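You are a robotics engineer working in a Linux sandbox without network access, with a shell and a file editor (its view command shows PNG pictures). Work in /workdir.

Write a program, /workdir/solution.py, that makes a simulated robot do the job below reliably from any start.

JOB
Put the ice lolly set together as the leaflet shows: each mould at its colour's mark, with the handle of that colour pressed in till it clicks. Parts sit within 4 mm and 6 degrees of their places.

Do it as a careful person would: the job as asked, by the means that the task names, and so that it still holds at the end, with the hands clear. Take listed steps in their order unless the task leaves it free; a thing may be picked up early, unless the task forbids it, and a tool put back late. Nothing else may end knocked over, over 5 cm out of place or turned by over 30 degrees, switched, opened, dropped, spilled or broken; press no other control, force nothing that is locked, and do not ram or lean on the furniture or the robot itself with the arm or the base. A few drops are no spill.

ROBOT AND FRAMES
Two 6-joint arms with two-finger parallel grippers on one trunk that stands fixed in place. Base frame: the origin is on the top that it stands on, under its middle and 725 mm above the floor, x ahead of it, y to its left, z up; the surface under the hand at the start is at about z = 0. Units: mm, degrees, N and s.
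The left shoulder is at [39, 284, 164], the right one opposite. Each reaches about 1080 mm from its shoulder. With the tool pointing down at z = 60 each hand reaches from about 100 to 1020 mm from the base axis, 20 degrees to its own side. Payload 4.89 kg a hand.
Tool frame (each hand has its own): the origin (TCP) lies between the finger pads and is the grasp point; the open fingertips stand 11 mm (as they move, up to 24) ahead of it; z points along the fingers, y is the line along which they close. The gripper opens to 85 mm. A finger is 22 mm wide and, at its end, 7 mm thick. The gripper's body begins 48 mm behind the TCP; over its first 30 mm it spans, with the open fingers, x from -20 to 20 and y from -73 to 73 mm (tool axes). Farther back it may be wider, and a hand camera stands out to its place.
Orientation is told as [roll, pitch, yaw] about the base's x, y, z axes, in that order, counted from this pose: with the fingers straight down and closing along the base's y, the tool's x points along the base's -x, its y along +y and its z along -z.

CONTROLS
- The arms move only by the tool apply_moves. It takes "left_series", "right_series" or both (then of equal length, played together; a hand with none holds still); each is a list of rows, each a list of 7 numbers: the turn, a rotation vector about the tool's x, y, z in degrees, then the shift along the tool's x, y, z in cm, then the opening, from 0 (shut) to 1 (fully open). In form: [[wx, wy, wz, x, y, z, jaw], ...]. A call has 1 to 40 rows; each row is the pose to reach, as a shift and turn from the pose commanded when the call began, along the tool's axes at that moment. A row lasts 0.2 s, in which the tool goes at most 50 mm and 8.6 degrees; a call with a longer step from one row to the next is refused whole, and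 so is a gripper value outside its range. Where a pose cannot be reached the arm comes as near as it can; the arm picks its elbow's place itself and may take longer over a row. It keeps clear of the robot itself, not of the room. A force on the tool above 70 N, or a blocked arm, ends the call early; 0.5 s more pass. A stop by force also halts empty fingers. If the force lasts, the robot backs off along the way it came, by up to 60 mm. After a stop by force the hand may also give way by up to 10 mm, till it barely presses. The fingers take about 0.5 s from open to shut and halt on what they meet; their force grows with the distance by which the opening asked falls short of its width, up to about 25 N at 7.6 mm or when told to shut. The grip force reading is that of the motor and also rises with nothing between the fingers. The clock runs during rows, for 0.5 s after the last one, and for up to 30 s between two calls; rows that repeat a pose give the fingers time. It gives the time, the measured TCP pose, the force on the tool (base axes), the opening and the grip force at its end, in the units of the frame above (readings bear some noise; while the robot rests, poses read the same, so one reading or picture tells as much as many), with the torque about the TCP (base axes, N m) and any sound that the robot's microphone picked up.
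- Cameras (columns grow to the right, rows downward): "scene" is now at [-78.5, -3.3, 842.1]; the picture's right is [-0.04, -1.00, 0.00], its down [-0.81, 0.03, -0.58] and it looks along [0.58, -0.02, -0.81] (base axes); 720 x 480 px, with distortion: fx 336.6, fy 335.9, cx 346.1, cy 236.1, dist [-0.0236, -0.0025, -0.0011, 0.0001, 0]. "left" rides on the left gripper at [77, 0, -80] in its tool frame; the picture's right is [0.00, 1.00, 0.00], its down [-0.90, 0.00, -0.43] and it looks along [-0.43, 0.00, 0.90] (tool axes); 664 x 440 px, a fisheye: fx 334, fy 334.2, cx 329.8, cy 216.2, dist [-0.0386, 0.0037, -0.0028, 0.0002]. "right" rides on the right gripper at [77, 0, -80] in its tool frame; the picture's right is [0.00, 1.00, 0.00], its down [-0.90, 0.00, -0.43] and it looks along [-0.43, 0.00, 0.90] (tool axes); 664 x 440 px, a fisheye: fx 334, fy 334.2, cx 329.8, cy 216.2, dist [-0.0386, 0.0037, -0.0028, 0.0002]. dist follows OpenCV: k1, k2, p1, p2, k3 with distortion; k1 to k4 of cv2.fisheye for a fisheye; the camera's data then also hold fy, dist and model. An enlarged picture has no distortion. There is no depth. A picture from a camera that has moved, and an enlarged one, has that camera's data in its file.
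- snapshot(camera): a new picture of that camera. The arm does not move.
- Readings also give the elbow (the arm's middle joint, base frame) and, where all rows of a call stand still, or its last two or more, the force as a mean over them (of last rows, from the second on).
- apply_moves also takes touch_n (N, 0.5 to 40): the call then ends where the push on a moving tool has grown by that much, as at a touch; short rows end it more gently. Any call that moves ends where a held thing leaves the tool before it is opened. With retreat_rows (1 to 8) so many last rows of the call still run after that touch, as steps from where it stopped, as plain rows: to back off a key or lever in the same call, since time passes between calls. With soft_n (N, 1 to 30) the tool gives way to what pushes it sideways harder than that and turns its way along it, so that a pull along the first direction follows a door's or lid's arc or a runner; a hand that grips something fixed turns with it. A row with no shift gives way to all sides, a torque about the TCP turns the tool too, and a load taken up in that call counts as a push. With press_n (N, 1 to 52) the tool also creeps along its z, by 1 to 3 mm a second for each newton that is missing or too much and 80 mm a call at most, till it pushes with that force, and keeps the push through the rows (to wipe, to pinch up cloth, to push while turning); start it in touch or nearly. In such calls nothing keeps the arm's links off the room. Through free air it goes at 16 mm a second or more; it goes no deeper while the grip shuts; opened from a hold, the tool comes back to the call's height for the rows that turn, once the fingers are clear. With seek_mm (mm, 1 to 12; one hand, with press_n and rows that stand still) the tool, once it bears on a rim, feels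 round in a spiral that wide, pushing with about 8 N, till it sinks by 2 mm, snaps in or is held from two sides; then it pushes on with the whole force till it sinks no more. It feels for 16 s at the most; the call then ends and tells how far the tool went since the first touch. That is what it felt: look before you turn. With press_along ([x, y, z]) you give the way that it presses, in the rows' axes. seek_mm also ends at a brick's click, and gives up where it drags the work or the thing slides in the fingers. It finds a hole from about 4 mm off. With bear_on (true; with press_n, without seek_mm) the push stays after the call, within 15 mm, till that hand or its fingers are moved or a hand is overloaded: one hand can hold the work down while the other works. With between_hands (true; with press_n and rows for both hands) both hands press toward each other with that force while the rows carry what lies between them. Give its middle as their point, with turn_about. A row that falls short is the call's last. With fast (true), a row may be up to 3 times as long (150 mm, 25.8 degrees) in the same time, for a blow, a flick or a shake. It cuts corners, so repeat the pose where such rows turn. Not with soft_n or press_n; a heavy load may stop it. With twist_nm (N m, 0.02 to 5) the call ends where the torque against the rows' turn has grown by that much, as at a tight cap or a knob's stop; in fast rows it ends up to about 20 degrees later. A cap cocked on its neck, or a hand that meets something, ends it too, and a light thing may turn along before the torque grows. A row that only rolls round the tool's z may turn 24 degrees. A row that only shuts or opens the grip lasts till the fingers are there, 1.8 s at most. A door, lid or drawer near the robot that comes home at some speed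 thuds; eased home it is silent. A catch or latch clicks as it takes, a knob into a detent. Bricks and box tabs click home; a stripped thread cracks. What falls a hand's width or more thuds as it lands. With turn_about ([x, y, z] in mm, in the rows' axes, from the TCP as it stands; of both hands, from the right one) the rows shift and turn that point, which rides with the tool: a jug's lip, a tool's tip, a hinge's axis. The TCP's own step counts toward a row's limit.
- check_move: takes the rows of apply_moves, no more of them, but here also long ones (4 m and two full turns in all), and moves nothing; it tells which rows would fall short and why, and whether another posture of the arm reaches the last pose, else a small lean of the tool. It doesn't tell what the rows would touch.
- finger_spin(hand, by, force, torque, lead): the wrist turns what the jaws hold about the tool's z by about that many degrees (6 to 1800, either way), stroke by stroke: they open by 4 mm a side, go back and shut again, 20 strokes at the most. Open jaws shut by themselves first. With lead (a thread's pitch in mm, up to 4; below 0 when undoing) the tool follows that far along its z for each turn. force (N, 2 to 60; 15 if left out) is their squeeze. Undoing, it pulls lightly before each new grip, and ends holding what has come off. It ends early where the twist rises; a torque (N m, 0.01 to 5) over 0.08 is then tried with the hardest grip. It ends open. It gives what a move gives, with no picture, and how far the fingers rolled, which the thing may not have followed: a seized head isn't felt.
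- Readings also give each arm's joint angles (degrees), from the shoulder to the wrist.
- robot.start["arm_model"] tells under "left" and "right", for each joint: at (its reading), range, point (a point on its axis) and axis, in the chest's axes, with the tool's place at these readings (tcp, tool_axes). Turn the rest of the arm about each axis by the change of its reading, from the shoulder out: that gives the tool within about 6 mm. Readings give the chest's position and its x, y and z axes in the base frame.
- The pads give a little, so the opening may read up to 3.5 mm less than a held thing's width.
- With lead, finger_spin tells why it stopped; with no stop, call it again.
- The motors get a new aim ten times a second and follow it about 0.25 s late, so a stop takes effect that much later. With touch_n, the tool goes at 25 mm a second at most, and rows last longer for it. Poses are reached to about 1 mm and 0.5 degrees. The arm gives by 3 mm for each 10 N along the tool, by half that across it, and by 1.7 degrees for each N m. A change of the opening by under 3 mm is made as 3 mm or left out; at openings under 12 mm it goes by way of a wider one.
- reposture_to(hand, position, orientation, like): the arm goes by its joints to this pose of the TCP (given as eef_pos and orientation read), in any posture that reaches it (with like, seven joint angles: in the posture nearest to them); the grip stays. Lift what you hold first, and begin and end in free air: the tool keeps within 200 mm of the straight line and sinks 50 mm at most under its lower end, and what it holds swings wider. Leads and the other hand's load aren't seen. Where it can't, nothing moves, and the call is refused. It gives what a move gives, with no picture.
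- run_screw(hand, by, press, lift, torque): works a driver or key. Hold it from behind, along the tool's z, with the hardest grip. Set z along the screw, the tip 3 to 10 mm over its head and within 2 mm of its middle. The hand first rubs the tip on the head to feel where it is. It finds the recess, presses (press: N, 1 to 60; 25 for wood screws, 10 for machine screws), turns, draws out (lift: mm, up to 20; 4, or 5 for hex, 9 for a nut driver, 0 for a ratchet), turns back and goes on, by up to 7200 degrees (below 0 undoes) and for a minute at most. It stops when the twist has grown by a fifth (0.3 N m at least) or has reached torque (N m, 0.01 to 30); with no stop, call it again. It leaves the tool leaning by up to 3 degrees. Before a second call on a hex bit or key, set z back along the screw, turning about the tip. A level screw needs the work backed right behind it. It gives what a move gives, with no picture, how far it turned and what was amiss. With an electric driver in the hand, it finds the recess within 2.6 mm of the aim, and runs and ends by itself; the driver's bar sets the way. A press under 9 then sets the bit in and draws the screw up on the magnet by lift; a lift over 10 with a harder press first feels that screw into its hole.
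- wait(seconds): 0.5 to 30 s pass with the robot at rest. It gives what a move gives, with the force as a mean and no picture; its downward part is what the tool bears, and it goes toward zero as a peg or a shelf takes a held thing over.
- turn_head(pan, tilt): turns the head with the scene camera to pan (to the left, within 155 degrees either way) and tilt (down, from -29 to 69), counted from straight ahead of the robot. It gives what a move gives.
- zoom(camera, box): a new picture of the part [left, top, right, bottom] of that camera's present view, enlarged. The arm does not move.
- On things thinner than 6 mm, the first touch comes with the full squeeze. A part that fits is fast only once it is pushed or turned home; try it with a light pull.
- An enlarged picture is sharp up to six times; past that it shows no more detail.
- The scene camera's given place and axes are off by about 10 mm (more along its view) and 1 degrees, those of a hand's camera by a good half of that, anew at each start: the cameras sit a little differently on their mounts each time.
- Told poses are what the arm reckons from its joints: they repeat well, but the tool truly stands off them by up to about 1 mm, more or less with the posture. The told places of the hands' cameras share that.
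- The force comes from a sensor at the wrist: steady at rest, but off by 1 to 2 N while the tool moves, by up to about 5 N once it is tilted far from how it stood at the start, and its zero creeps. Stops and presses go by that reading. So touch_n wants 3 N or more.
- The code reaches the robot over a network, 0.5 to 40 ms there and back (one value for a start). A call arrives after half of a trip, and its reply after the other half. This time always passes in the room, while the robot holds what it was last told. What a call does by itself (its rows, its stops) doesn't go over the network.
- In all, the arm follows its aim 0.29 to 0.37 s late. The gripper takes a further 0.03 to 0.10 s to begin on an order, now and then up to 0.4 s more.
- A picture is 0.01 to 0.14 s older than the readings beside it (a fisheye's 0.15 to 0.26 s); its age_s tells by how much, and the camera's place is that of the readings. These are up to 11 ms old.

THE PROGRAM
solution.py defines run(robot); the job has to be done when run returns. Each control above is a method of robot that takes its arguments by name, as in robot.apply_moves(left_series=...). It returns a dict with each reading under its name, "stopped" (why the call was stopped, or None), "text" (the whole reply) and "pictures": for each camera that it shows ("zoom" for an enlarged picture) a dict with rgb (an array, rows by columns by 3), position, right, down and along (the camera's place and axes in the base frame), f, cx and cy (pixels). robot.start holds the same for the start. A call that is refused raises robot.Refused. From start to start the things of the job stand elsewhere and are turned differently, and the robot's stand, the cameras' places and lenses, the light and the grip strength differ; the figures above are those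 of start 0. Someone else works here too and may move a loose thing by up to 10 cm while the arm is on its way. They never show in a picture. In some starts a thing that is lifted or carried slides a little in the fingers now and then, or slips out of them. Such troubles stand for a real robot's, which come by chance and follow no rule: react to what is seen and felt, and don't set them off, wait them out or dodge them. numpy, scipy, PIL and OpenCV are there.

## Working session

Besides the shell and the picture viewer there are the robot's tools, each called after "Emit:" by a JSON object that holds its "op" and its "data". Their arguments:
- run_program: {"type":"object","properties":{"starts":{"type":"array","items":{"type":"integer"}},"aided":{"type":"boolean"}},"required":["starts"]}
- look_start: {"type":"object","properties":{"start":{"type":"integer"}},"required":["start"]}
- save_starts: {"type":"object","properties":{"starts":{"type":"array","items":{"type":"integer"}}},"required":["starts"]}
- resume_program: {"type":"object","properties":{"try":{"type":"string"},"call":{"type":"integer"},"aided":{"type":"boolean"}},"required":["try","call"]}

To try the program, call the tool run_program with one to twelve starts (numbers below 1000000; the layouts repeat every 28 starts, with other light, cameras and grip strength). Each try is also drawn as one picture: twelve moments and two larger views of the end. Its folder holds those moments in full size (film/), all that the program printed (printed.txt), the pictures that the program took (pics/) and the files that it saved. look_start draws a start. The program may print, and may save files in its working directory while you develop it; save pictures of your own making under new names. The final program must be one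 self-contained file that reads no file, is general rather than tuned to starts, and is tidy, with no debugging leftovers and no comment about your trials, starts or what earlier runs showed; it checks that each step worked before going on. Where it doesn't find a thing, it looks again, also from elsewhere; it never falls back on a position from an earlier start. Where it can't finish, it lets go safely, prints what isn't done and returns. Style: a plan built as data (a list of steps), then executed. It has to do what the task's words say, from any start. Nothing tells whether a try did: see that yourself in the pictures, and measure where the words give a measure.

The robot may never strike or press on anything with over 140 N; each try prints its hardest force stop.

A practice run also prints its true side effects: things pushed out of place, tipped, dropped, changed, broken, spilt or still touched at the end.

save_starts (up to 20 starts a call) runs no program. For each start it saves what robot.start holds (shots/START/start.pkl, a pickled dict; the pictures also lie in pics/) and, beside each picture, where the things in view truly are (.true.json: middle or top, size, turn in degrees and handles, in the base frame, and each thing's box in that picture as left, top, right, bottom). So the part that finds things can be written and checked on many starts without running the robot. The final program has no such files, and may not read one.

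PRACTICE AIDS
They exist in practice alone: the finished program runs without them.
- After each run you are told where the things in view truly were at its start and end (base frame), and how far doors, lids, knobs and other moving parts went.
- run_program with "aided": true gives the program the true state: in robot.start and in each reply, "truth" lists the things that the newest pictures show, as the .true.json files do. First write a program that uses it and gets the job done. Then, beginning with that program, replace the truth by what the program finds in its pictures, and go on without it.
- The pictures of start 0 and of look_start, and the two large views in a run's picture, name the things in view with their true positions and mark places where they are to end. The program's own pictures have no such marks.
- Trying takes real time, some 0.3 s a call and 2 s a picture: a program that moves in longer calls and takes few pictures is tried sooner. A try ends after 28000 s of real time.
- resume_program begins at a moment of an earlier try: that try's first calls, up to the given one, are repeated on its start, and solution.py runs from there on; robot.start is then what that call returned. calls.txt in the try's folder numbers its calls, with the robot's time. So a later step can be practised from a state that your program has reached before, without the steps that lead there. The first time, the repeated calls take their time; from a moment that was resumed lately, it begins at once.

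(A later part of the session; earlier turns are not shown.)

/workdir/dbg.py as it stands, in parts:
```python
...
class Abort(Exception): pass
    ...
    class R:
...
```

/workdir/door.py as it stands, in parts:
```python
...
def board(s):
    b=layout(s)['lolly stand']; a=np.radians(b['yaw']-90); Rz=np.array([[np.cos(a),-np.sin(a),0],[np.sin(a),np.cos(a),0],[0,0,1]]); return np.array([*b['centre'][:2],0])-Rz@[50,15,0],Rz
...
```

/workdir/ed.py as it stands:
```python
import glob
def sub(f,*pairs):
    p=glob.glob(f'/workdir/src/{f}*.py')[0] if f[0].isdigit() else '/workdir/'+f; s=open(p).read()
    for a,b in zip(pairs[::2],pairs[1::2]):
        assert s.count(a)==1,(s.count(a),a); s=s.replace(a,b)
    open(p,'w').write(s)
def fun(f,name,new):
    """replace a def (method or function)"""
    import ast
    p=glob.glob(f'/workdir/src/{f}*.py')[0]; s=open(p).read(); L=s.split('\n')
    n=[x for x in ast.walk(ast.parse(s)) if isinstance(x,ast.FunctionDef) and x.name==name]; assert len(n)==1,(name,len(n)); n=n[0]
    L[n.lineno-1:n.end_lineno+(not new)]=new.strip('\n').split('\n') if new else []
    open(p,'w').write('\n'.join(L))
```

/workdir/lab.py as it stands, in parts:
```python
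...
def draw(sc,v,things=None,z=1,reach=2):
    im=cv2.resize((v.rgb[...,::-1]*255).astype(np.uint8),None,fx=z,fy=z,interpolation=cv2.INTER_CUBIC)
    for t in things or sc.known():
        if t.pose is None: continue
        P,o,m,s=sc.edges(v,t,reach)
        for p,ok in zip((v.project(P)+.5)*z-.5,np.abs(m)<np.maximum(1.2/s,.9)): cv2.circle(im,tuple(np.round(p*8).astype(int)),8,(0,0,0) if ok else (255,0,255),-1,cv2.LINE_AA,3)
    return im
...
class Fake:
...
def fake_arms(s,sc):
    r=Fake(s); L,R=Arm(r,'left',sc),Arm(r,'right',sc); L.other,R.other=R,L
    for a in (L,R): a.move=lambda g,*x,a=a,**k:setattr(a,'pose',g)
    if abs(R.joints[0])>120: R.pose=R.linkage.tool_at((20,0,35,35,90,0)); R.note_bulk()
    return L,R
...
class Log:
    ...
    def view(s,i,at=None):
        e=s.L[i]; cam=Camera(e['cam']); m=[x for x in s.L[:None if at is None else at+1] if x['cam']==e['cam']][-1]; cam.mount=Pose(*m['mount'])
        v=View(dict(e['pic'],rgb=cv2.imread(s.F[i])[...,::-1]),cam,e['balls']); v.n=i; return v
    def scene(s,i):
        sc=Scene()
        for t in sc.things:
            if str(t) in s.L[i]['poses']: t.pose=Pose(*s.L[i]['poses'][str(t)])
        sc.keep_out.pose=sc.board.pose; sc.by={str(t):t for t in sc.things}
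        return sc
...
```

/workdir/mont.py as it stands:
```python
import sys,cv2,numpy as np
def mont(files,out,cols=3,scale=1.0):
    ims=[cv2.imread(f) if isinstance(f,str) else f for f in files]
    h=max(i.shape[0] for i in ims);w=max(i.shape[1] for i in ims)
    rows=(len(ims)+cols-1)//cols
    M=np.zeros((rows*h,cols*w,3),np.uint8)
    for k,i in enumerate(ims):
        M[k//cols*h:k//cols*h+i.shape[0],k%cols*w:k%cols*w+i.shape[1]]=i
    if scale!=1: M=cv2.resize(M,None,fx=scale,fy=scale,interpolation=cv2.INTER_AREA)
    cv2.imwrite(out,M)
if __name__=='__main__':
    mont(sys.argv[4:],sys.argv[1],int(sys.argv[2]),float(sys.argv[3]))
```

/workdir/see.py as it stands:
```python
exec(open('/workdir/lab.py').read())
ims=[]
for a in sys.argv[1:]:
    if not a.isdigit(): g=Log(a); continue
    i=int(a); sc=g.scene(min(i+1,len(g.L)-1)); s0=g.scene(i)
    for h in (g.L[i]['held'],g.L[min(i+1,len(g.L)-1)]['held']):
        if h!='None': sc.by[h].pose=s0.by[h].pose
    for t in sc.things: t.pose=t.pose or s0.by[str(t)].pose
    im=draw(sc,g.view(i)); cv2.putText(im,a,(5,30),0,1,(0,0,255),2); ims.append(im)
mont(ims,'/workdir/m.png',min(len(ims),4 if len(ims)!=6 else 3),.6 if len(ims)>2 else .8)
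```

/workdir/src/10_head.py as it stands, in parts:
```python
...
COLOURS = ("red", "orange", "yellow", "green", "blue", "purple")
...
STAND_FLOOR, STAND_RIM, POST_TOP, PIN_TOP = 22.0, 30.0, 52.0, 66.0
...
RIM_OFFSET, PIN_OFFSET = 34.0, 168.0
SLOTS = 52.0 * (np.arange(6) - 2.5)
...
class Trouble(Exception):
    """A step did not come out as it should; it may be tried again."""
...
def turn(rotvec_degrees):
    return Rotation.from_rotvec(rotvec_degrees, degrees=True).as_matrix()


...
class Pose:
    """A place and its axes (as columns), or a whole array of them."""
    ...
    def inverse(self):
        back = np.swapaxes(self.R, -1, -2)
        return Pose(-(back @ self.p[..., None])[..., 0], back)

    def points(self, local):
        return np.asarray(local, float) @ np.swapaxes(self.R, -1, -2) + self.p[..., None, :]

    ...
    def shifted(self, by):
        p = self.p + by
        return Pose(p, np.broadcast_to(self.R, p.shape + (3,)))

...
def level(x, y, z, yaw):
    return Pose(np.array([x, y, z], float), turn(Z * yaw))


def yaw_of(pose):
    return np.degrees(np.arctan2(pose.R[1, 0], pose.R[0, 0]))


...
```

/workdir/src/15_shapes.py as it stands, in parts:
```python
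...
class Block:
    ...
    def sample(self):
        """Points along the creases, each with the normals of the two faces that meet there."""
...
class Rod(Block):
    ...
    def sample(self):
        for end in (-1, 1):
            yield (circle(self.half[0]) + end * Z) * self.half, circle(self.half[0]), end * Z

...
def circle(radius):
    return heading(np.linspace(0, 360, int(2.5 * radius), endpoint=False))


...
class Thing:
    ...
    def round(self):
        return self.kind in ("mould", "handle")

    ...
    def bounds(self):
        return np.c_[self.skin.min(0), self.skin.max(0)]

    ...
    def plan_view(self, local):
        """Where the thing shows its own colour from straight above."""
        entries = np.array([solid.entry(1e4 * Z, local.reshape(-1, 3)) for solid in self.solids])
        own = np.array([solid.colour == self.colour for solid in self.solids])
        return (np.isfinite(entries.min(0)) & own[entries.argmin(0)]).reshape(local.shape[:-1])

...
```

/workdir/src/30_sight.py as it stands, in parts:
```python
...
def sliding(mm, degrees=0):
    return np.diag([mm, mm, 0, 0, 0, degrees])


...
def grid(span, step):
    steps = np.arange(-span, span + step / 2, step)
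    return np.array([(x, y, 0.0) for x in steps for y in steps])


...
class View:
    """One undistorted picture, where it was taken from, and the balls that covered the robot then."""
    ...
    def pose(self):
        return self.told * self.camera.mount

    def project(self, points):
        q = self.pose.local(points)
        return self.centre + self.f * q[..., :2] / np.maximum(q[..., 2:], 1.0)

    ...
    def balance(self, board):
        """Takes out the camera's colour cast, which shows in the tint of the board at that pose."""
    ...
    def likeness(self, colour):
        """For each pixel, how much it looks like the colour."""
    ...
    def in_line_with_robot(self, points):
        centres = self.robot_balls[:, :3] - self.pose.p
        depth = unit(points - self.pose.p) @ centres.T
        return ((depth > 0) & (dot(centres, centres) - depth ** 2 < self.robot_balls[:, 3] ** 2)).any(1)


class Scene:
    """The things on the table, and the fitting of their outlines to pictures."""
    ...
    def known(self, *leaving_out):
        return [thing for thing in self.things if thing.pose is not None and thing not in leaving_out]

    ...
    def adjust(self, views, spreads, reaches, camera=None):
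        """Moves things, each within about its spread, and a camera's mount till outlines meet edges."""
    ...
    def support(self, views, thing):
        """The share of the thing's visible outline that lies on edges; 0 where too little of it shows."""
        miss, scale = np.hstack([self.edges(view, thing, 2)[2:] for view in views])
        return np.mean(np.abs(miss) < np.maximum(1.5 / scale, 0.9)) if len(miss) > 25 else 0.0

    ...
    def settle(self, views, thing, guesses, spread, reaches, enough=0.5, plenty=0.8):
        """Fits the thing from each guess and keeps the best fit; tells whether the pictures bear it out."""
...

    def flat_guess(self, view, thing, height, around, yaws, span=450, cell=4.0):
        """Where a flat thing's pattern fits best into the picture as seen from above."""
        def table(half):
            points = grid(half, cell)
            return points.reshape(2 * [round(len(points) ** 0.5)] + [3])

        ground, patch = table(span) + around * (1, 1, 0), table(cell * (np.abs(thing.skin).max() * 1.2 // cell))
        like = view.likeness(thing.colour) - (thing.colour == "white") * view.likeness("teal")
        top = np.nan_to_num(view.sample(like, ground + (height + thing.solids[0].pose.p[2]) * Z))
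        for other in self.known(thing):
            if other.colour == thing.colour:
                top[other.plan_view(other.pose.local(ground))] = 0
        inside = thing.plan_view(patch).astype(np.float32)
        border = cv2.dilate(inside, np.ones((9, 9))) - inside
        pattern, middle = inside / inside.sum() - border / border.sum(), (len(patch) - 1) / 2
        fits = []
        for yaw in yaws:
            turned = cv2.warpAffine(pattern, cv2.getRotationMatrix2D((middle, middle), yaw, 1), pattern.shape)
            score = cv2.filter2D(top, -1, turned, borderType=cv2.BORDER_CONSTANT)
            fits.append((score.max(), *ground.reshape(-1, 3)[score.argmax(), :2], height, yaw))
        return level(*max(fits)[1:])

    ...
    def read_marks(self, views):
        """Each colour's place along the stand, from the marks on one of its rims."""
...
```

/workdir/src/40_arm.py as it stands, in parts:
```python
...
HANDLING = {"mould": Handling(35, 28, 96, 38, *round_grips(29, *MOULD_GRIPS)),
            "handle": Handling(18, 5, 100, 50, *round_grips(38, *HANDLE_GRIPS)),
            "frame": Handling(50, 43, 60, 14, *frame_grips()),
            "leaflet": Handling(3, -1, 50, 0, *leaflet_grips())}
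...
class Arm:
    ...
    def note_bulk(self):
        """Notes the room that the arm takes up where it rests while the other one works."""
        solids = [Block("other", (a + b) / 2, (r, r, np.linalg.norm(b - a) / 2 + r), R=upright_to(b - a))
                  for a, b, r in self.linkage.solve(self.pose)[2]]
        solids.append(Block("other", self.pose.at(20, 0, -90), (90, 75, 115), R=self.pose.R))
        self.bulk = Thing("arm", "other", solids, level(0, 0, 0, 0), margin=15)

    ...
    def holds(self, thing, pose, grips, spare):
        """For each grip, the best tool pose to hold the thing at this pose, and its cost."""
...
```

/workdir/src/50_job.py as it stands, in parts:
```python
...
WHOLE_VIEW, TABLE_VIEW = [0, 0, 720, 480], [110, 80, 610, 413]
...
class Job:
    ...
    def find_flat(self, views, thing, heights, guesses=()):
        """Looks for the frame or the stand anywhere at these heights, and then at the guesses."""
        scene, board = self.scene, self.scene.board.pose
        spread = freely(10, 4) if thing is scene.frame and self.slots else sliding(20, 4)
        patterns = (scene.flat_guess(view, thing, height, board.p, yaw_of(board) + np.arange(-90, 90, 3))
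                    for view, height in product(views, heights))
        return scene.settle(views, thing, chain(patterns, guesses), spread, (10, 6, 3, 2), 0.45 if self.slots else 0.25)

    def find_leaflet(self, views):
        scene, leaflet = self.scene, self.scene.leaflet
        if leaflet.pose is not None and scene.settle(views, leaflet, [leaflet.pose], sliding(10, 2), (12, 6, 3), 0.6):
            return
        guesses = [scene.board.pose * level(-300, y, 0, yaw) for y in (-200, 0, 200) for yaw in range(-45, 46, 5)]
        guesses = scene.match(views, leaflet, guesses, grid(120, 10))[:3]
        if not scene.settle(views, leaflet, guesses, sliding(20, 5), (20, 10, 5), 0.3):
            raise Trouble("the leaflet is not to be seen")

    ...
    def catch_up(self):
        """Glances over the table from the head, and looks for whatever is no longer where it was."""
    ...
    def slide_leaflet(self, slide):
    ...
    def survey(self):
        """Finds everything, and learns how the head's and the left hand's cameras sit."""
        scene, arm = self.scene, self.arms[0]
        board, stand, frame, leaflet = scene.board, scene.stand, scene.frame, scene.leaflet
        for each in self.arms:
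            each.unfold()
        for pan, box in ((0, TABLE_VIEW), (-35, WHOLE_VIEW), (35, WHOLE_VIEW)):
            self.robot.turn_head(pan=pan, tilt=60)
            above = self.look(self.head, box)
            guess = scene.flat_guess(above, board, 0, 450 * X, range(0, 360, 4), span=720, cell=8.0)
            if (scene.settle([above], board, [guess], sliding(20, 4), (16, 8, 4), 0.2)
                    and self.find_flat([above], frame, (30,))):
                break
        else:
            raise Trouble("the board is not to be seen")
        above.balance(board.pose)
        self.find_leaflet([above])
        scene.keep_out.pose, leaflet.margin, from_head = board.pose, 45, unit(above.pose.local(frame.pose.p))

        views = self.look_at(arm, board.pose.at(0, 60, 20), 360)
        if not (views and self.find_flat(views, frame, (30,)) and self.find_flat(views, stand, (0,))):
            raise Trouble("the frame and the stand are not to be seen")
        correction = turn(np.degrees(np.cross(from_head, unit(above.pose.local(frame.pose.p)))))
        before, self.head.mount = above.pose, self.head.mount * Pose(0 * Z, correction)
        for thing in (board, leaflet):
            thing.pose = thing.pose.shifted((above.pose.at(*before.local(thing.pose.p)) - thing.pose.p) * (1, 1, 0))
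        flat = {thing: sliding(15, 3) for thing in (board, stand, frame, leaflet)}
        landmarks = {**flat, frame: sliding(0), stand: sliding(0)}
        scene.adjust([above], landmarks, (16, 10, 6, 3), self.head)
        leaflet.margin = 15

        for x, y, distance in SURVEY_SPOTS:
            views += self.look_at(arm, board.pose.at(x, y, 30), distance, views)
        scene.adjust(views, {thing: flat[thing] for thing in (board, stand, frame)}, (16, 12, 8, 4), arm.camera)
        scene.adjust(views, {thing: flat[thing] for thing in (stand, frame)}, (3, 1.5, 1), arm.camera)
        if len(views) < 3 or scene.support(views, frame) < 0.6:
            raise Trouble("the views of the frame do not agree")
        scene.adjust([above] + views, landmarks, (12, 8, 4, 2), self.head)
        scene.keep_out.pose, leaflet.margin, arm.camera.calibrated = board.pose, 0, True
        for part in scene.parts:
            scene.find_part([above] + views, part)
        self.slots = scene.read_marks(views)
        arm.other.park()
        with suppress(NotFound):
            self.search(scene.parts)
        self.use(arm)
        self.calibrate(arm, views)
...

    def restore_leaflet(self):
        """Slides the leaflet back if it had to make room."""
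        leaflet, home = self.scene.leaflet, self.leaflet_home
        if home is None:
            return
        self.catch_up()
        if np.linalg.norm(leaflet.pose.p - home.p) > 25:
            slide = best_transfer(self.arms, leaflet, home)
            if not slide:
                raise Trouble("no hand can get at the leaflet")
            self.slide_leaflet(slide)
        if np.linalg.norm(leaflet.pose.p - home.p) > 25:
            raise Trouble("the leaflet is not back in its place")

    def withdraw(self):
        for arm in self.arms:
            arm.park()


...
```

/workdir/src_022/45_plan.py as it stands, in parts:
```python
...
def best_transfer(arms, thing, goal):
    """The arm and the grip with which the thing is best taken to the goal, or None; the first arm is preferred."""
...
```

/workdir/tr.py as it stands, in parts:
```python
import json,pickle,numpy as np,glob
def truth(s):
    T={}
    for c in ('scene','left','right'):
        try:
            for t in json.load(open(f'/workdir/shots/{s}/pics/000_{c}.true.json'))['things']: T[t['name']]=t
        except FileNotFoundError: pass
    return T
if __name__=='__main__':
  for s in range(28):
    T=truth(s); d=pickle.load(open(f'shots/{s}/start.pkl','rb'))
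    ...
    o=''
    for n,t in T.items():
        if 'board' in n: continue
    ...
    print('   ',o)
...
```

```bash
cd /workdir && head -14 runs/023_start8034/log.txt | cut -c1-200; python see.py 023_start8034 0 1 2; grep -E "choose|!!|slide|leaflet" runs/023_start5055/log.txt | cut -c1-170 | head -40; cat lab.py
```

```text
   2 pic 0 scene survey
   3 # survey [0] False  board: None true None
   4 pic 1 scene survey
   5 # survey [1] False  board: None true None
   7 pic 2 scene survey
   8 # survey [2] False  board: None true None
   8 !! TROUBLE the board is not to be seen
   9 pic 3 scene survey
   9 # survey [3] False  board: None true None
  11 pic 4 scene survey
  11 # survey [4] False  board: None true None
  14 pic 5 scene survey
  15 # survey [5] False  board: None true None
  15 !! TROUBLE the board is not to be seen
  11 # find_leaflet [0] True 0.91 leaflet: [ 195.4 -125.1    0. ] true None
  21 # cal scene [ 1.4  5.5 -4.3] [-0.34, 0.23, 0.54] board: [505.3 -48.4   0. ] true None 0.68 stand: [551.8 -33.3   0. ] true None 0.73 frame: [389.5  10.6  30. ] true 
  51 # cal scene [12.   8.4 -8.9] [-0.26, -0.37, 0.88] board: [499.6 -48.3   0. ] true None 0.72 stand: [549.9 -34.4   0. ] true None 0.85 frame: [389.4  10.7  30. ] true
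 181 == choose frame left 0>0 cost 0 [550.1 -34.5  56. ]
 197 grasp frame true slide seen [-0.1  0.7  0. ] 0.1
 283 pic 16 scene slide_leaflet
 283 # find_leaflet [16] True 0.93 leaflet: [168.9  -9.9   0. ] true None
 370 !! TROUBLE no hand can get at the red mould
 437 pic 22 scene slide_leaflet
 437 # find_leaflet [22] True 0.88 leaflet: [165.1  77.9   0. ] true None
 438 == choose red mould right 60>30 cost 18 [ 548.6 -164.    58. ]
 498 grasp red mould true slide seen [0. 0. 0.] 0.0
 513 == choose orange mould right 0>0 cost 2 [ 548.7 -112.5   58. ]
 529 grasp orange mould true slide seen [0. 0. 0.] 0.0
 543 == choose yellow mould right 0>0 cost 1 [549.1 -60.7  58. ]
 559 grasp yellow mould true slide seen [0. 0. 0.] 0.0
 575 == choose green mould right 0>0 cost 1 [549.4  -8.2  58. ]
 593 grasp green mould true slide seen [0. 0. 0.] 0.0
 610 == choose blue mould right 0>0 cost 1 [549.2  43.7  58. ]
 627 grasp blue mould true slide seen [0. 0. 0.] 0.0
 641 == choose purple mould right 0>0 cost 1 [549.4  96.4  58. ]
 658 grasp purple mould true slide seen [0. 0. 0.] 0.0
 674 !! TROUBLE no hand can get at the leaflet
 678 !! TROUBLE no hand can get at the leaflet
 681 == choose red handle right 0>0 cost 6 [ 548.7 -164.3   86. ]
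 694 grasp red handle true slide seen [0. 0. 0.] 0.0
 708 == choose orange handle right 30>30 cost 11 [ 549.4 -112.6   86. ]
 724 GRASP orange handle true slide seen [-1.1  0.4  0.8] 2.2
 748 == choose yellow handle right 0>0 cost 6 [549.6 -60.5  86. ]
 762 grasp yellow handle true slide seen [0. 0. 0.] 0.0
 788 == choose green handle right 15>15 cost 7 [550.   -7.2  86. ]
 803 GRASP green handle true slide seen [-0.9  0.7  0.6] 2.0
 825 == choose blue handle right 0>0 cost 6 [549.1  44.3  86. ]
 840 grasp blue handle true slide seen [0. 0. 0.] 0.0
 865 == choose purple handle right 0>0 cost 6 [549.7  96.2  86. ]
 877 grasp purple handle true slide seen [0. 0. 0.] 0.0
 892 !! TROUBLE no hand can get at the leaflet
 895 !! TROUBLE no hand can get at the leaflet
 898 !! TROUBLE no hand can get at the leaflet
 901 !! TROUBLE no hand can get at the leaflet
import glob,pickle,time,json,os,sys
for f in sorted(glob.glob('/workdir/src/*.py')): exec(compile(open(f).read(),f,'exec'))
from mont import mont
from tr import truth,layout
np.set_printoptions(precision=1,suppress=True,linewidth=200)
STARTS=sorted(int(os.path.basename(p)) for p in glob.glob('/workdir/shots/*'))
def undist(p):
    K=np.array([[p['f'],0,p['cx']],[0,p['fy'],p['cy']],[0,0,1]]); q=dict(p)
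    if p['model']=='fisheye':
        K2=np.array([[225,0,332],[0,225,300],[0,0,1.]]); m=cv2.fisheye.initUndistortRectifyMap(K,p['dist'],np.eye(3),K2,(664,600),cv2.CV_32FC1); q.update(rgb=cv2.remap(p['rgb'],*m,cv2.INTER_LINEAR),f=225,cx=332,cy=300)
    else: q['rgb']=cv2.undistort(p['rgb'],K,p['dist'])
    return q
def draw(sc,v,things=None,z=1,reach=2):
    im=cv2.resize((v.rgb[...,::-1]*255).astype(np.uint8),None,fx=z,fy=z,interpolation=cv2.INTER_CUBIC)
    for t in things or sc.known():
        if t.pose is None: continue
        P,o,m,s=sc.edges(v,t,reach)
        for p,ok in zip((v.project(P)+.5)*z-.5,np.abs(m)<np.maximum(1.2/s,.9)): cv2.circle(im,tuple(np.round(p*8).astype(int)),8,(0,0,0) if ok else (255,0,255),-1,cv2.LINE_AA,3)
    return im
def tname(t): return f'{t.colour} lolly {t.kind}' if t.round else 'lolly '+t.kind
NOB=np.zeros((0,4))
class Fake:
    def __init__(s,k): s.start=pickle.load(open(f'/workdir/shots/{k}/start.pkl','rb'))
def true_scene(s,flip=1):
    T=layout(s); sc=Scene()
    for t,z in((sc.board,0),(sc.stand,0),(sc.frame,30),(sc.leaflet,0)):
        q=T.get(tname(t))
        if q: t.pose=level(*q['centre'][:2],z,q['yaw']-90)
    if sc.board.pose is None: sc.board.pose=sc.stand.pose*level(-50,-15,0,0)
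    for t in sc.parts:
        q=T[tname(t)]; t.pose=Pose(np.array(q['centre']),upright_to(flip*heading(q['yaw']+90.) if q['tilt']>45 else Z))
    sc.keep_out.pose=sc.board.pose
    return sc
def fake_arms(s,sc):
    r=Fake(s); L,R=Arm(r,'left',sc),Arm(r,'right',sc); L.other,R.other=R,L
    for a in (L,R): a.move=lambda g,*x,a=a,**k:setattr(a,'pose',g)
    if abs(R.joints[0])>120: R.pose=R.linkage.tool_at((20,0,35,35,90,0)); R.note_bulk()
    return L,R
def rundir(n): return sorted(glob.glob(f'/workdir/runs/*{n}'))[-1]
class Log:
    def __init__(s,n):
        s.d=rundir(n); s.L=pickle.load(open(s.d+'/log.pkl','rb')); s.F=sorted(glob.glob(s.d+'/pics/*zoom.png'))
    def view(s,i,at=None):
        e=s.L[i]; cam=Camera(e['cam']); m=[x for x in s.L[:None if at is None else at+1] if x['cam']==e['cam']][-1]; cam.mount=Pose(*m['mount'])
        v=View(dict(e['pic'],rgb=cv2.imread(s.F[i])[...,::-1]),cam,e['balls']); v.n=i; return v
    def scene(s,i):
        sc=Scene()
        for t in sc.things:
            if str(t) in s.L[i]['poses']: t.pose=Pose(*s.L[i]['poses'][str(t)])
        sc.keep_out.pose=sc.board.pose; sc.by={str(t):t for t in sc.things}
        return sc
    def err(s,i,t):
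        q=s.L[i]['truth'].get(tname(t))
        return f'{t}: err {t.pose and t.pose.p-q["centre"]} tilt {t.pose and round(angle(t.pose.z,Z))}/{q["tilt"]}'
def tscene(g,i):
    sc=g.scene(i)
    for t in sc.parts:
        q=g.L[i]['truth'].get(tname(t))
        if q and q['tilt']<4 and str(t)!=g.L[i]['held']: t.pose=Pose(np.array(q['centre']),np.eye(3))
    return sc
_lv=Log.view
def _view(s,i,at=None):
    v=_lv(s,i,at); b=s.scene(max(i,1)).board
    if hasattr(v,'balance') and b.pose: v.balance(b.pose)
    return v
Log.view=_view
def crop(sc,v,t,size=200,half=50,txt=''):
    c=v.project(t.pose.p); r=half*v.f/v.pose.local(t.pose.p)[2]; z=size/2/r
    im=cv2.warpAffine((v.rgb[...,::-1]*255).astype(np.uint8),np.array([[z,0,size/2-z*c[0]],[0,z,size/2-z*c[1]]]),(size,size))
    P,o,m,s=sc.edges(v,t,2)
    for p,ok in zip((v.project(P)-c)*z+size/2,np.abs(m)<np.maximum(1.2/s,.9)): cv2.circle(im,tuple(np.round(p*8).astype(int)),7,(0,0,0) if ok else (255,0,255),-1,cv2.LINE_AA,3)
    cv2.putText(im,txt,(2,14),0,.5,(0,0,255),1); return im
```

View /workdir/m.png

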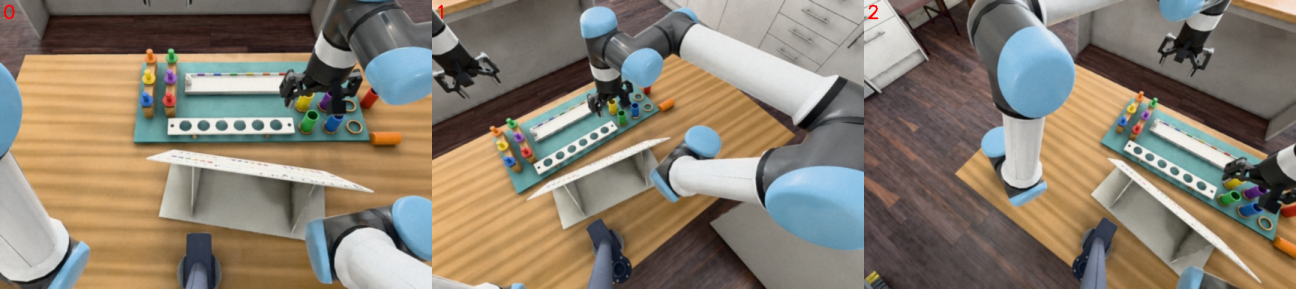

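```bash
cd /workdir && cat > t19.py <<'E'
from lab import *
g=Log('023_start8034'); ims=[]
for i in range(3):
    v=g.view(i); sc=Scene(); q=sc.flat_guess(v,sc.board,0,450*X,range(0,360,4),span=720,cell=8.0); print(q.p,yaw_of(q))
    im=cv2.cvtColor((v.likeness('teal')*255).astype(np.uint8),cv2.COLOR_GRAY2BGR)
    for p in v.project(q.points(sc.board.skin)): cv2.circle(im,tuple(p.astype(int)),1,(0,0,255),-1)
    ims.append(cv2.resize(im,(432,288)))
cv2.imwrite('m.png',np.hstack(ims))
E
python t19.py
```

```text
[450.  40.   0.] 0.0
[458.  32.   0.] 0.0
[450.  32.   0.] 0.0
```

View /workdir/m.png

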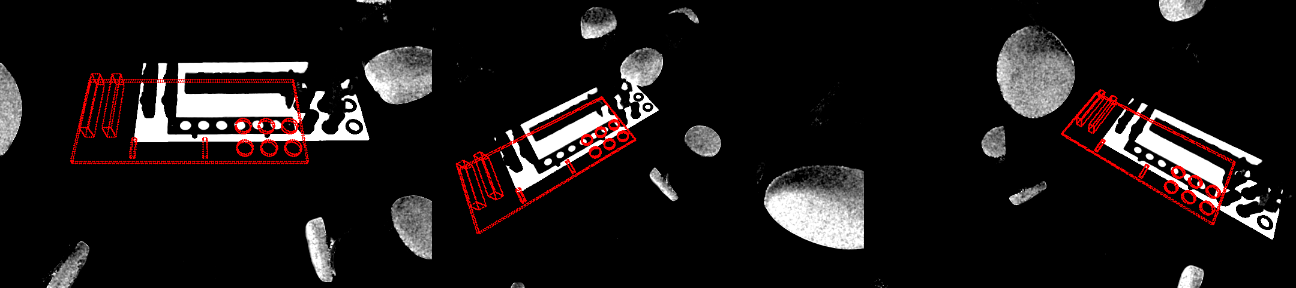

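```bash
cd /workdir && cat > t19.py <<'E'
from lab import *
g=Log('023_start8034'); v=g.view(0); sc=Scene(); thing=sc.board; cell=8.
def table(half):
    points = grid(half, cell); return points.reshape(2 * [round(len(points) ** 0.5)] + [3])
ground, patch = table(720) + 450*X, table(cell * (np.abs(thing.skin).max() * 1.2 // cell))
top = np.nan_to_num(v.sample(v.likeness('teal'), ground + 6 * Z))
inside = thing.plan_view(patch).astype(np.float32); border = cv2.dilate(inside, np.ones((9, 9))) - inside
a,b=[cv2.filter2D(top,-1,k/k.sum(),borderType=cv2.BORDER_CONSTANT) for k in (inside,border)]
for p in ((450,40),(500,-150),(506,-160),(514,-168),(498,-168)):
    k=np.unravel_index(np.linalg.norm(ground[...,:2]-p,axis=-1).argmin(),a.shape); print(p,a[k],b[k])
s=a-b
cv2.imwrite('m.png',np.hstack([cv2.resize(np.clip(x*255,0,255).astype(np.uint8),(400,400),interpolation=0) for x in (top,inside+.4*border,s*2)]))
print(v.pose.p,v.pose.R.round(2))
E
python t19.py
```

```text
(450, 40) 0.36883947 0.0430062
(500, -150) 0.3901139 0.37309378
(506, -160) 0.40196386 0.3909719
(514, -168) 0.4262629 0.32081643
(498, -168) 0.38153046 0.36662638
[-85.8  -0.1 834.5] [[-0.  -0.9  0.5]
 [-1.   0.  -0. ]
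 [-0.  -0.5 -0.9]]
```

View /workdir/m.png

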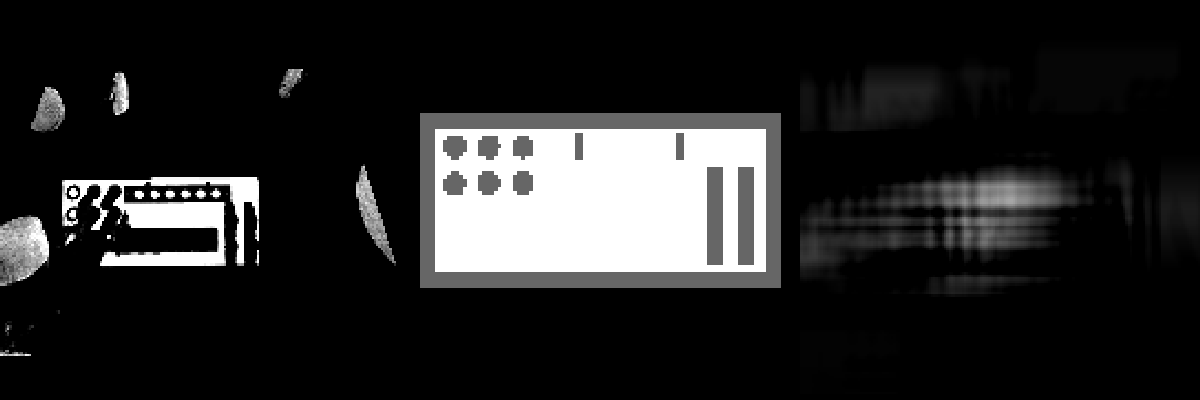

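```bash
cd /workdir && cat > t19.py <<'E'
from lab import *
M={}
for d in sorted(glob.glob('runs/0[12]*_start*')):
    try: L=pickle.load(open(d+'/log.pkl','rb'))
    except Exception: continue
    if len(L)>15 and 'mounts' in L[-1]: M[d.split('start')[1]]={c:np.r_[p,Rotation.from_matrix(R).as_rotvec(degrees=True)] for c,(p,R) in L[-1]['mounts'].items()}
np.set_printoptions(precision=2)
for c in('scene','left'):
    A=np.array([m[c] for m in M.values()]); print(c,len(A),A.mean(0),A.std(0),np.abs(A).max(0))
g=Log('023_start5055'); i=len(g.L)-1; sc=g.scene(i); L,R=fake_arms(15,sc)
for a in (L,R):
    p,Rm,w=g.L[i]['tool'][a.side]; a.pose=Pose(p,Rm); a.width=w; a.note_bulk()
home=g.scene(10).leaflet.pose; lf=sc.leaflet; how=HANDLING['leaflet']; print(home.p,yaw_of(home),lf.pose.p,yaw_of(lf.pose))
for a in (R,L):
    c1=a.holds(lf,lf.pose,how.grips,10)[1]; c2=a.holds(lf,home,how.grips,12)[1]
    print(a.side,np.isfinite(c1).sum(),np.isfinite(c2).sum(),np.isfinite(c1+c2).sum(),sorted(set(how.grips.p[np.isfinite(c1),1])),sorted(set(how.grips.p[np.isfinite(c2),1])))
E
python t19.py | sed 's/np.float64//g'
```

```text
scene 38 [ 5.03  6.61 -3.38  0.12 -0.18  0.06] [ 5.99  8.57 10.78  0.6   0.6   0.67] [17.67 20.   25.97  1.46  1.53  1.84]
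left 38 [ 0.61 -0.29 -0.83 -0.01 -0.    0.08] [3.28 3.9  6.01 0.31 0.33 0.33] [11.14 10.89 15.78  0.8   0.8   1.05]
[ 178.35 -129.5     0.  ] 0.7782434234232709 [165.05  77.91   0.  ] -1.1502290242036177
right 0 0 0 [] []
left 41 9 0 [(-60.0), (-30.0), (0.0), (30.0), (60.0), (90.0), (120.0), (150.0), (180.0)] [(120.0), (150.0), (180.0)]
```

```bash
cd /workdir && python - <<'E'
from ed import *
fun('50','restore_leaflet','''
    def restore_leaflet(self):
        """Slides the leaflet back if it had to make room, in stages where one grip does not serve all the way."""
        leaflet, home = self.scene.leaflet, self.leaflet_home
        if home is None:
            return
        self.catch_up()
        for _ in range(4):
            away = leaflet.pose.p - home.p
            if np.linalg.norm(away) < 25:
                return
            slides = (best_transfer(self.arms, leaflet, home.shifted(rest * away)) for rest in (0, 0.3, 0.5, 0.7))
            slide = next(filter(None, slides), None)
            if not slide:
                break
            self.slide_leaflet(slide)
        raise Trouble("the leaflet is not back in its place")
''')
sub('50','''        for pan, box in ((0, TABLE_VIEW), (-35, WHOLE_VIEW), (35, WHOLE_VIEW)):
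            self.robot.turn_head(pan=pan, tilt=60)
            above = self.look(self.head, box)
            guess = scene.flat_guess(above, board, 0, 450 * X, range(0, 360, 4), span=720, cell=8.0)
            if (scene.settle([above], board, [guess], sliding(20, 4), (16, 8, 4), 0.2)
                    and self.find_flat([above], frame, (30,))):
                break
        else:
            raise Trouble("the board is not to be seen")
        above.balance(board.pose)
        self.find_leaflet([above])
''','''        above = self.find_board()
        self.find_leaflet([above])
''',
'''    def find_leaflet(self, views):''','''    def find_board(self):
        """The head's view in which the board shows; the board's seeming height tells how high the camera sits."""
        scene, board = self.scene, self.scene.board
        for pan, box in ((0, TABLE_VIEW), (0, WHOLE_VIEW), (-35, WHOLE_VIEW), (35, WHOLE_VIEW)):
            for thing in scene.things:
                thing.pose = None
            self.head.mount = level(0, 0, 0, 0)
            self.robot.turn_head(pan=pan, tilt=60)
            view = self.look(self.head, box)
            guesses = (scene.flat_guess(view, board, height, 450 * X, range(0, 360, 4), span=720, cell=8.0)
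                       for height in (10, 40, -20))
            if scene.settle([view], board, guesses, np.diag([20, 20, 20, 0, 0, 4]), (24, 16, 8, 4), 0.25, 0.5):
                sink = -board.pose.p[2] * Z
                board.pose, self.head.mount = board.pose.shifted(sink), self.head.mount.shifted(sink @ view.told.R)
                view.balance(board.pose)
                if self.find_flat([view], scene.frame, (30,)):
                    return view
            self.withdraw()
        raise Trouble("the board is not to be seen")

    def find_leaflet(self, views):''')
sub('30','''        for other in self.known(thing):
            if other.colour == thing.colour:
                top[''','''        top[view.in_line_with_robot(ground)] = 0
        for other in self.known(thing):
            if other.colour == thing.colour:
                top[''',
'''< self.robot_balls[:, 3] ** 2)).any(1)''','''< self.robot_balls[:, 3] ** 2)).any(-1)''')
E
cat > mc.py <<'E'
from lab import *
cv2.setNumThreads(1)
class Done(Exception): pass
def trial(name,seed,k=1.5):
    g=Log(name); rng=np.random.default_rng(seed); j=Job(Fake(0)); j.robot.turn_head=lambda **k:None
    for a in j.arms: a.unfold=a.park=lambda:None
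    full=len(g.L)>15 and g.L[-1]['poses']
    err={c:Pose(rng.normal(size=3)*s*k,turn(rng.normal(size=3)*r*k)) for c,s,r in(('scene',np.array([6,6,11]),.62),('left',np.array([3.5,3.5,6]),.33))}
    idx={'scene':[0],'left':[i for i,e in enumerate(g.L) if e['cam']=='left'][:5]}
    tint={c:np.exp(rng.normal(size=3)*.03+rng.normal()*.1) for c in err}
    def look(cam,box=None):
        if not idx[cam.name]: raise Trouble('no more '+cam.name)
        i=idx[cam.name].pop(0); e=g.L[i]; v=View(dict(e['pic'],rgb=np.minimum(cv2.imread(g.F[i])[...,::-1]*tint[cam.name],255)),cam,e['balls'])
        if full: v.told=v.told*Pose(*g.L[-1]['mounts'][cam.name])*err[cam.name]
        if j.scene.board.pose: v.balance(j.scene.board.pose)
        j.V.append(v); return v
    j.V=[]; j.look=look; ref=g.scene(8) if full else None; out=[]
    def E(t,r): return np.linalg.norm((t.pose.points(t.bounds.T)-r.pose.points(t.bounds.T)),axis=1).max() if t.kind in('board','leaflet') else np.linalg.norm(t.pose.p-r.pose.p)
    def look_at(arm,*a,**k):
        if len(idx['left']) in(5,4) and ref: out.append(np.array([E(t,r) for t,r in zip(j.scene.things,ref.things) if t.pose]))
        return [look(arm.camera)]
    j.look_at=look_at
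    def fp(V,p): j.slots=j.scene.read_marks(V[1:]); raise Done
    j.scene.find_part=fp
    try: j.survey()
    except Done:
        out.append(np.array([E(t,r) for t,r in zip(j.scene.things,ref.things) if t.pose])); ok=(out[-1]<(6,2,2,14)).all() and j.slots==g.L[-1]['slots']
        return ok,out,j
    except Trouble as e: return False,out+[str(e)],j
if __name__=='__main__':
    N=sorted(d[5:] for d in glob.glob('runs/02[0-9]_start*'))[int(sys.argv[1])::2]; n=0
    for seed in range(int(sys.argv[2]),int(sys.argv[3])):
        for m,name in enumerate(N):
            ok,out,j=trial(name,seed*100+m); n+=1
            if not ok: print(name,seed*100+m,*out,flush=True)
    print(n,'trials')
E
export OMP_NUM_THREADS=1 OPENBLAS_NUM_THREADS=1; time (python mc.py 0 0 1 > o1.txt 2>&1 & python mc.py 1 0 1 > o2.txt 2>&1; wait); cat o1.txt o2.txt | cut -c1-200 | tail -30
```

```text
020_start24 3 [20.6 21.9 23.9] [22.2 19.2 18.2 17.8] the views of the frame do not agree
023_start8034 16 no more left
17 trials
020_start3 3 [23.5 18.7 22.5] [15.4 16.4 19.3 17.8] the views of the frame do not agree
023_start12030 12 [25.1 27.7 27.9] [10.7 10.1 10.  15.2] [ 0.1  0.2  0.4 14.7]
17 trials
real	1m42.682s
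user	2m58.312s
sys	0m14.390s
```

```bash
cd /workdir && cat > t19.py <<'E'
from mc import *
_a=Scene.adjust
def adj(s,V,sp,r,cam=None):
    _a(s,V,sp,r,cam)
    if cam: print(cam.name,cam.mount.p,Rotation.from_matrix(cam.mount.R).as_rotvec(degrees=True),*[f'{t} {t.pose.p[:2]} {yaw_of(t.pose):.1f} {s.support(V,t):.2f}' for t in sp])
Scene.adjust=adj; ims=[]
for name,seed in eval(sys.argv[1]):
    ok,out,j=trial(name,seed); g=Log(name); e=g.L[j.V[1].n if 0 else [i for i,x in enumerate(g.L) if x['cam']=='left'][0]]
    need=j.V[1].told.inverse()*g.view(g.L.index(e) if 0 else [i for i,x in enumerate(g.L) if x['cam']=='left'][0]).pose; print('need',need.p,Rotation.from_matrix(need.R).as_rotvec(degrees=True),ok,out)
    ims.append(np.hstack([cv2.resize(draw(j.scene,v),(320,213)) for v in j.V[1:5]]))
cv2.imwrite('m.png',np.vstack(ims))
E
python t19.py "[('020_start24',3),('020_start3',3)]"
```

```text
scene [ -2.8  34.6 -18.1] [ 0.3 -0.5 -0.4] board [370.6 -34.4] 45.7 0.96 stand [394.6  11.4] 44.9 0.67 frame [250.8 -74.2] 45.7 0.99 leaflet [ 160.3 -247.1] 41.7 0.99
left [ 6.6 -5.8  4.8] [-2.1  0.2  0.7] board [386.5 -34.8] 44.6 0.46 stand [409.8  12.5] 44.1 0.38 frame [263.1 -69.1] 44.4 0.49
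left [ 7.9 -5.8  5. ] [-2.3  0.1  0.5] stand [410.7  11.8] 44.5 0.40 frame [264.5 -69.7] 44.5 0.50
need [10.6  1.5  7.8] [-1.6 -0.1  0.2] False [array([20.6, 21.9, 23.9]), array([22.2, 19.2, 18.2, 17.8]), 'the views of the frame do not agree']
scene [-14.5  33.  -12.9] [ 0.3  0.4 -0.3] board [487.7 -52.5] 0.5 0.58 stand [534.2 -35.4] 0.2 0.68 frame [371.1   6.2] 0.4 0.94 leaflet [176.5 -55.3] 4.5 0.99
left [-8.8 -6.  -0.7] [-1.1  1.4 -1.8] board [484.8 -49.4] 2.6 0.26 stand [537.1 -35.8] 2.4 0.23 frame [372.4   0. ] 2.6 0.39
left [-8.7 -4.3  1.9] [-1.   1.2 -2.1] stand [538. -38.] 2.7 0.25 frame [373.9  -2.5] 2.8 0.40
need [10.6  1.5  7.8] [-1.6 -0.1  0.2] False [array([23.5, 18.7, 22.5]), array([15.4, 16.4, 19.3, 17.8]), 'the views of the frame do not agree']
```

```bash
cd /workdir && python - <<'E'
from ed import *
sub('50','''        scene.adjust(views, {thing: flat[thing] for thing in (board, stand, frame)}, (16, 12, 8, 4), arm.camera)
        scene.adjust(views, {thing: flat[thing] for thing in (stand, frame)}, (3, 1.5, 1), arm.camera)
        if len(views) < 3 or scene.support(views, frame) < 0.6:
            raise Trouble("the views of the frame do not agree")
''','''        for reach in (16, 28, 40):
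            scene.adjust(views, {thing: flat[thing] for thing in (board, stand, frame)},
                         range(reach, 0, -4), arm.camera)
            scene.adjust(views, {thing: flat[thing] for thing in (stand, frame)}, (3, 1.5, 1), arm.camera)
            if scene.support(views, frame) > 0.8:
                break
        if len(views) < 3 or scene.support(views, frame) < 0.6:
            arm.camera.mount = level(0, 0, 0, 0)
            raise Trouble("the views of the frame do not agree")
''')
E
python t19.py "[('020_start24',3),('020_start3',3)]" | grep -E "need|^left.*\] stand"; grep -h "cal left" runs/02[023]*/log.txt | grep -v "red mould" | grep -v board | awk '{print $NF}' | sort -n | tr '\n' ' '; export OMP_NUM_THREADS=1 OPENBLAS_NUM_THREADS=1; sed -i 's/(6,2,2,14)/(6,2,2,12)/; s/seed\*100+m/seed*100+m+50*int(sys.argv[1])/g' mc.py; time (python mc.py 0 1 5 > o1.txt 2>&1 & python mc.py 1 1 5 > o2.txt 2>&1; wait); cat o1.txt o2.txt | grep -v "8034.*no more left" | cut -c1-200 | tail -30
```

```text
left [ 7.9 -5.8  5. ] [-2.3  0.1  0.5] stand [410.7  11.8] 44.5 0.40 frame [264.5 -69.7] 44.5 0.50
left [10.9  1.4  7.6] [-1.7 -0.1  0.2] stand [414.   10.6] 45.0 0.86 frame [268.7 -70.8] 44.9 0.96
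need [10.6  1.5  7.8] [-1.6 -0.1  0.2] True [array([20.6, 21.9, 23.9]), array([22.2, 19.2, 18.2, 17.8]), array([0.1, 0.3, 0.2, 0. ])]
left [-8.7 -4.3  1.9] [-1.   1.2 -2.1] stand [538. -38.] 2.7 0.25 frame [373.9  -2.5] 2.8 0.40
left [11.2  1.5  8.4] [-1.6 -0.2  0.2] stand [550.3 -34.8] 0.0 0.82 frame [390.   10.5] 0.0 0.96
need [10.6  1.5  7.8] [-1.6 -0.1  0.2] True [array([23.5, 18.7, 22.5]), array([15.4, 16.4, 19.3, 17.8]), array([0.1, 0.3, 0.2, 0.4])]
0.87 0.90 0.91 0.91 0.91 0.92 0.94 0.95 0.95 0.95 0.95 0.96 0.96 0.96 0.96 0.96 0.96 0.96 0.96 0.96 0.96 0.96 0.96 0.96 0.96 0.97 0.97 0.97 0.97 0.98 0.98 0.98 0.99 0.99 023_start11020 212 [31.9 24.7 28. ] [ 9.7 12.6 12.1 10.5] the colour marks could not be read
023_start2024 313 [48.1 38.4 38.2] [11.  10.  11.6 17.4] [ 0.4  0.3  0.4 15.7]
68 trials
023_start7022 165 [39.9 38.7 37.9] [17.6 11.8 20.7 18.6] [21.4  0.1  0.2  1.6]
023_start1009 261 [20.6 18.7 12.5] [21.3 25.6 17.7 15.9] [21.5  0.3  1.4  2.9]
68 trials
real	6m56.058s
user	12m17.578s
sys	0m41.992s
```

```bash
cd /workdir && python t19.py "[('023_start7022',165),('023_start2024',313)]" | cut -c1-210; cat > t20.py <<'E'
from mc import *
def sc_(sc,views):
    best=None
    for side in (-1, 1):
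        spots = np.array([[(side * RIM_OFFSET, y + along, STAND_RIM) for along in (-6, 0, 6)] for y in SLOTS])
        seen = np.array([[view.sample(view.likeness(colour), sc.stand.pose.points(spots)).mean(1) for view in views] for colour in COLOURS])
        scores = np.nansum(seen, 1) / np.maximum(np.isfinite(seen).sum(1), 1)
        if best is None or scores.sum()>best.sum(): best=scores
    return best
np.set_printoptions(precision=2)
ok,out,j=trial('023_start11020',212); print(sc_(j.scene,j.V[1:]),j.scene.stand.pose.p,j.V[1].camera.gains)
cv2.imwrite('m.png',np.hstack([cv2.resize(draw(j.scene,v,[j.scene.stand]),(430,286)) for v in j.V[2:5]]))
A=[]
for d in sorted(glob.glob('runs/02[0-9]_start*')):
    g=Log(d[5:])
    if not g.L[-1]['poses']: continue
    s=sc_(g.scene(8),[g.view(i) for i in range(1,6)]); A.append(np.diag(s))
A=np.array(A); print(A.min(0),A.mean(0))
E
python t20.py
```

```text
scene [-20.    3.8  -8.5] [ 0.3 -0.8  0.8] board [484.5 -50.4] -0.4 0.61 stand [537.9 -32.5] -0.8 0.40 frame [368.9   8.8] -0.6 0.90 leaflet [191.7 -22.1] -6.8 1.00
left [ 9.6  3.2 19.8] [-0.3  0.  -1. ] board [499.1 -27.6] 0.2 0.72 stand [549.6 -34.6] 0.2 0.82 frame [388.8  10.3] 0.2 0.95
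left [ 9.7  2.7 20.6] [-0.4  0.1 -0.8] stand [549.5 -34.4] 0.0 0.79 frame [389.3  10.5] 0.1 0.95
scene [-9.  -6.6 -1. ] [ 0.6 -1.5  0.9] board [499.3 -26.3] 0.1 0.55 stand [549.5 -34.4] 0.0 0.78 frame [389.3  10.5] 0.1 0.90 leaflet [208.4 -21. ] -6.6 0.87
need [ 9.5  2.4 20.2] [-0.4  0.  -0.8] False [array([39.9, 38.7, 37.9]), array([17.6, 11.8, 20.7, 18.6]), array([21.4,  0.1,  0.2,  1.6])]
scene [-21.7  -8.4   7.4] [-0.3  3.   1.1] board [500.4 -40.5] -0.5 0.66 stand [544.1 -27.5] 0.3 0.80 frame [385.3  20.6] -0.5 1.00 leaflet [204.8 -96.9] 1.9 0.95
left [-5.8  7.6 -2.6] [-0.6  0.  -0.6] board [500.3 -50.2] 0.1 0.87 stand [550.5 -35.1] 0.1 0.78 frame [389.6   9.4] 0.1 0.97
left [-5.8  6.9 -1.8] [-0.7  0.  -0.5] stand [550.2 -35.4] -0.0 0.77 frame [390.1   9.6] 0.0 0.97
scene [-16.1 -10.7   6.2] [-0.3  3.3  0.9] board [500.2 -50.3] -0.0 0.70 stand [550.2 -35.4] -0.0 0.78 frame [390.1   9.6] 0.0 0.98 leaflet [207.8 -95.7] 3.1 0.44
need [-6.3  7.4 -2. ] [-0.6  0.1 -0.5] False [array([48.1, 38.4, 38.2]), array([11. , 10. , 11.6, 17.4]), array([ 0.4,  0.3,  0.4, 15.7])]
[[0. 0. 0. 0. 0. 0.]
 [0. 0. 0. 0. 0. 0.]
 [0. 0. 0. 0. 0. 0.]
 [0. 0. 0. 0. 0. 0.]
 [0. 0. 0. 0. 0. 0.]
 [0. 0. 0. 0. 0. 0.]] [550.16 -64.01   0.  ] [1.   1.02 1.07]
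[0.36 0.23 0.39 0.66 0.72 0.48] [0.73 0.56 0.73 0.89 0.87 0.81]
```

View /workdir/m.png

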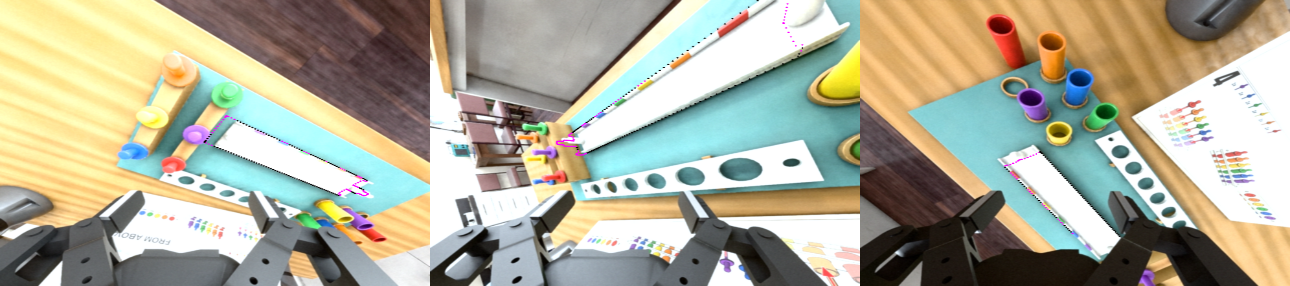

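```bash
cd /workdir && python - <<'E'
from ed import *
sub('30','''    def flat_guess(self''','''    def find_ends(self, views, thing):
        """A long thing's sides fit even where its ends do not: tries it farther along either way."""
        guesses = [thing.pose * level(0, along, 0, 0) for along in (0, -12, 12, -24, 24, -36, 36)]
        self.settle(views, thing, guesses, sliding(10, 1), (8, 4, 2), self.support(views, thing) + 0.02, 0.95)

    def flat_guess(self''')
sub('50','''                         range(reach, 0, -4), arm.camera)
''','''                         range(reach, 0, -4), arm.camera)
            for thing in (board, stand):
                scene.find_ends(views, thing)
''',
'''        scene.adjust([above] + views, landmarks, (12, 8, 4, 2), self.head)
''','''        scene.adjust([above] + views, landmarks, (20, 12, 8, 4, 2), self.head)
        self.find_leaflet([above] + views)
''',
'''        return scene.settle(views, thing, chain(patterns, guesses), spread, (10, 6, 3, 2), 0.45 if self.slots else 0.25)
''','''        if not scene.settle(views, thing, chain(patterns, guesses), spread, (10, 6, 3, 2), 0.45 if self.slots else 0.25):
            return False
        scene.find_ends(views, thing)
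        return True
''')
E
python lint.py; python t19.py "[('023_start7022',165),('023_start2024',313),('023_start11020',212),('023_start1009',261)]" | grep need | cut -c1-210; export OMP_NUM_THREADS=1 OPENBLAS_NUM_THREADS=1;  time (python mc.py 0 5 8 > o1.txt 2>&1 & python mc.py 1 5 8 > o2.txt 2>&1; wait); cat o1.txt o2.txt | grep -v "8034.*no more left" | cut -c1-200 | tail -30
```

```text
unused def run
long 1194 121 if not scene.settle(views, thing, chain(patterns, guesses), spread, (1
need [ 9.5  2.4 20.2] [-0.4  0.  -0.8] True [array([39.9, 38.7, 37.9]), array([19.2, 17.5, 21.4, 19.4]), array([0.1, 0.1, 0.2, 0.1])]
need [-6.3  7.4 -2. ] [-0.6  0.1 -0.5] True [array([48.1, 38.4, 38.2]), array([11. , 10. , 11.6, 17.4]), array([0.1, 0.3, 0.4, 0.3])]
need [-9.   1.  10.7] [-0.7  0.5  0.5] True [array([31.9, 24.7, 28. ]), array([ 8. ,  4.6, 12.1, 10.3]), array([0.7, 0.1, 0.5, 1.1])]
need [-14.5   3.8  17.7] [-0.1 -0.7  0.3] True [array([20.6, 18.7, 12.5]), array([19.2, 17.3, 13.4, 15.9]), array([0., 0., 0., 0.])]
021_start11 604 [ 781.2   93.7 1022.8] [816.9  12.3  16.3 960.3] the leaflet is not to be seen
022_start19 708 [58.3 51.  57. ] [51.9 17.6 49.9 50.5] [ 0.2  0.3 52.3  0.6]
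51 trials
51 trials
real	6m16.894s
user	11m49.069s
sys	0m23.348s
```

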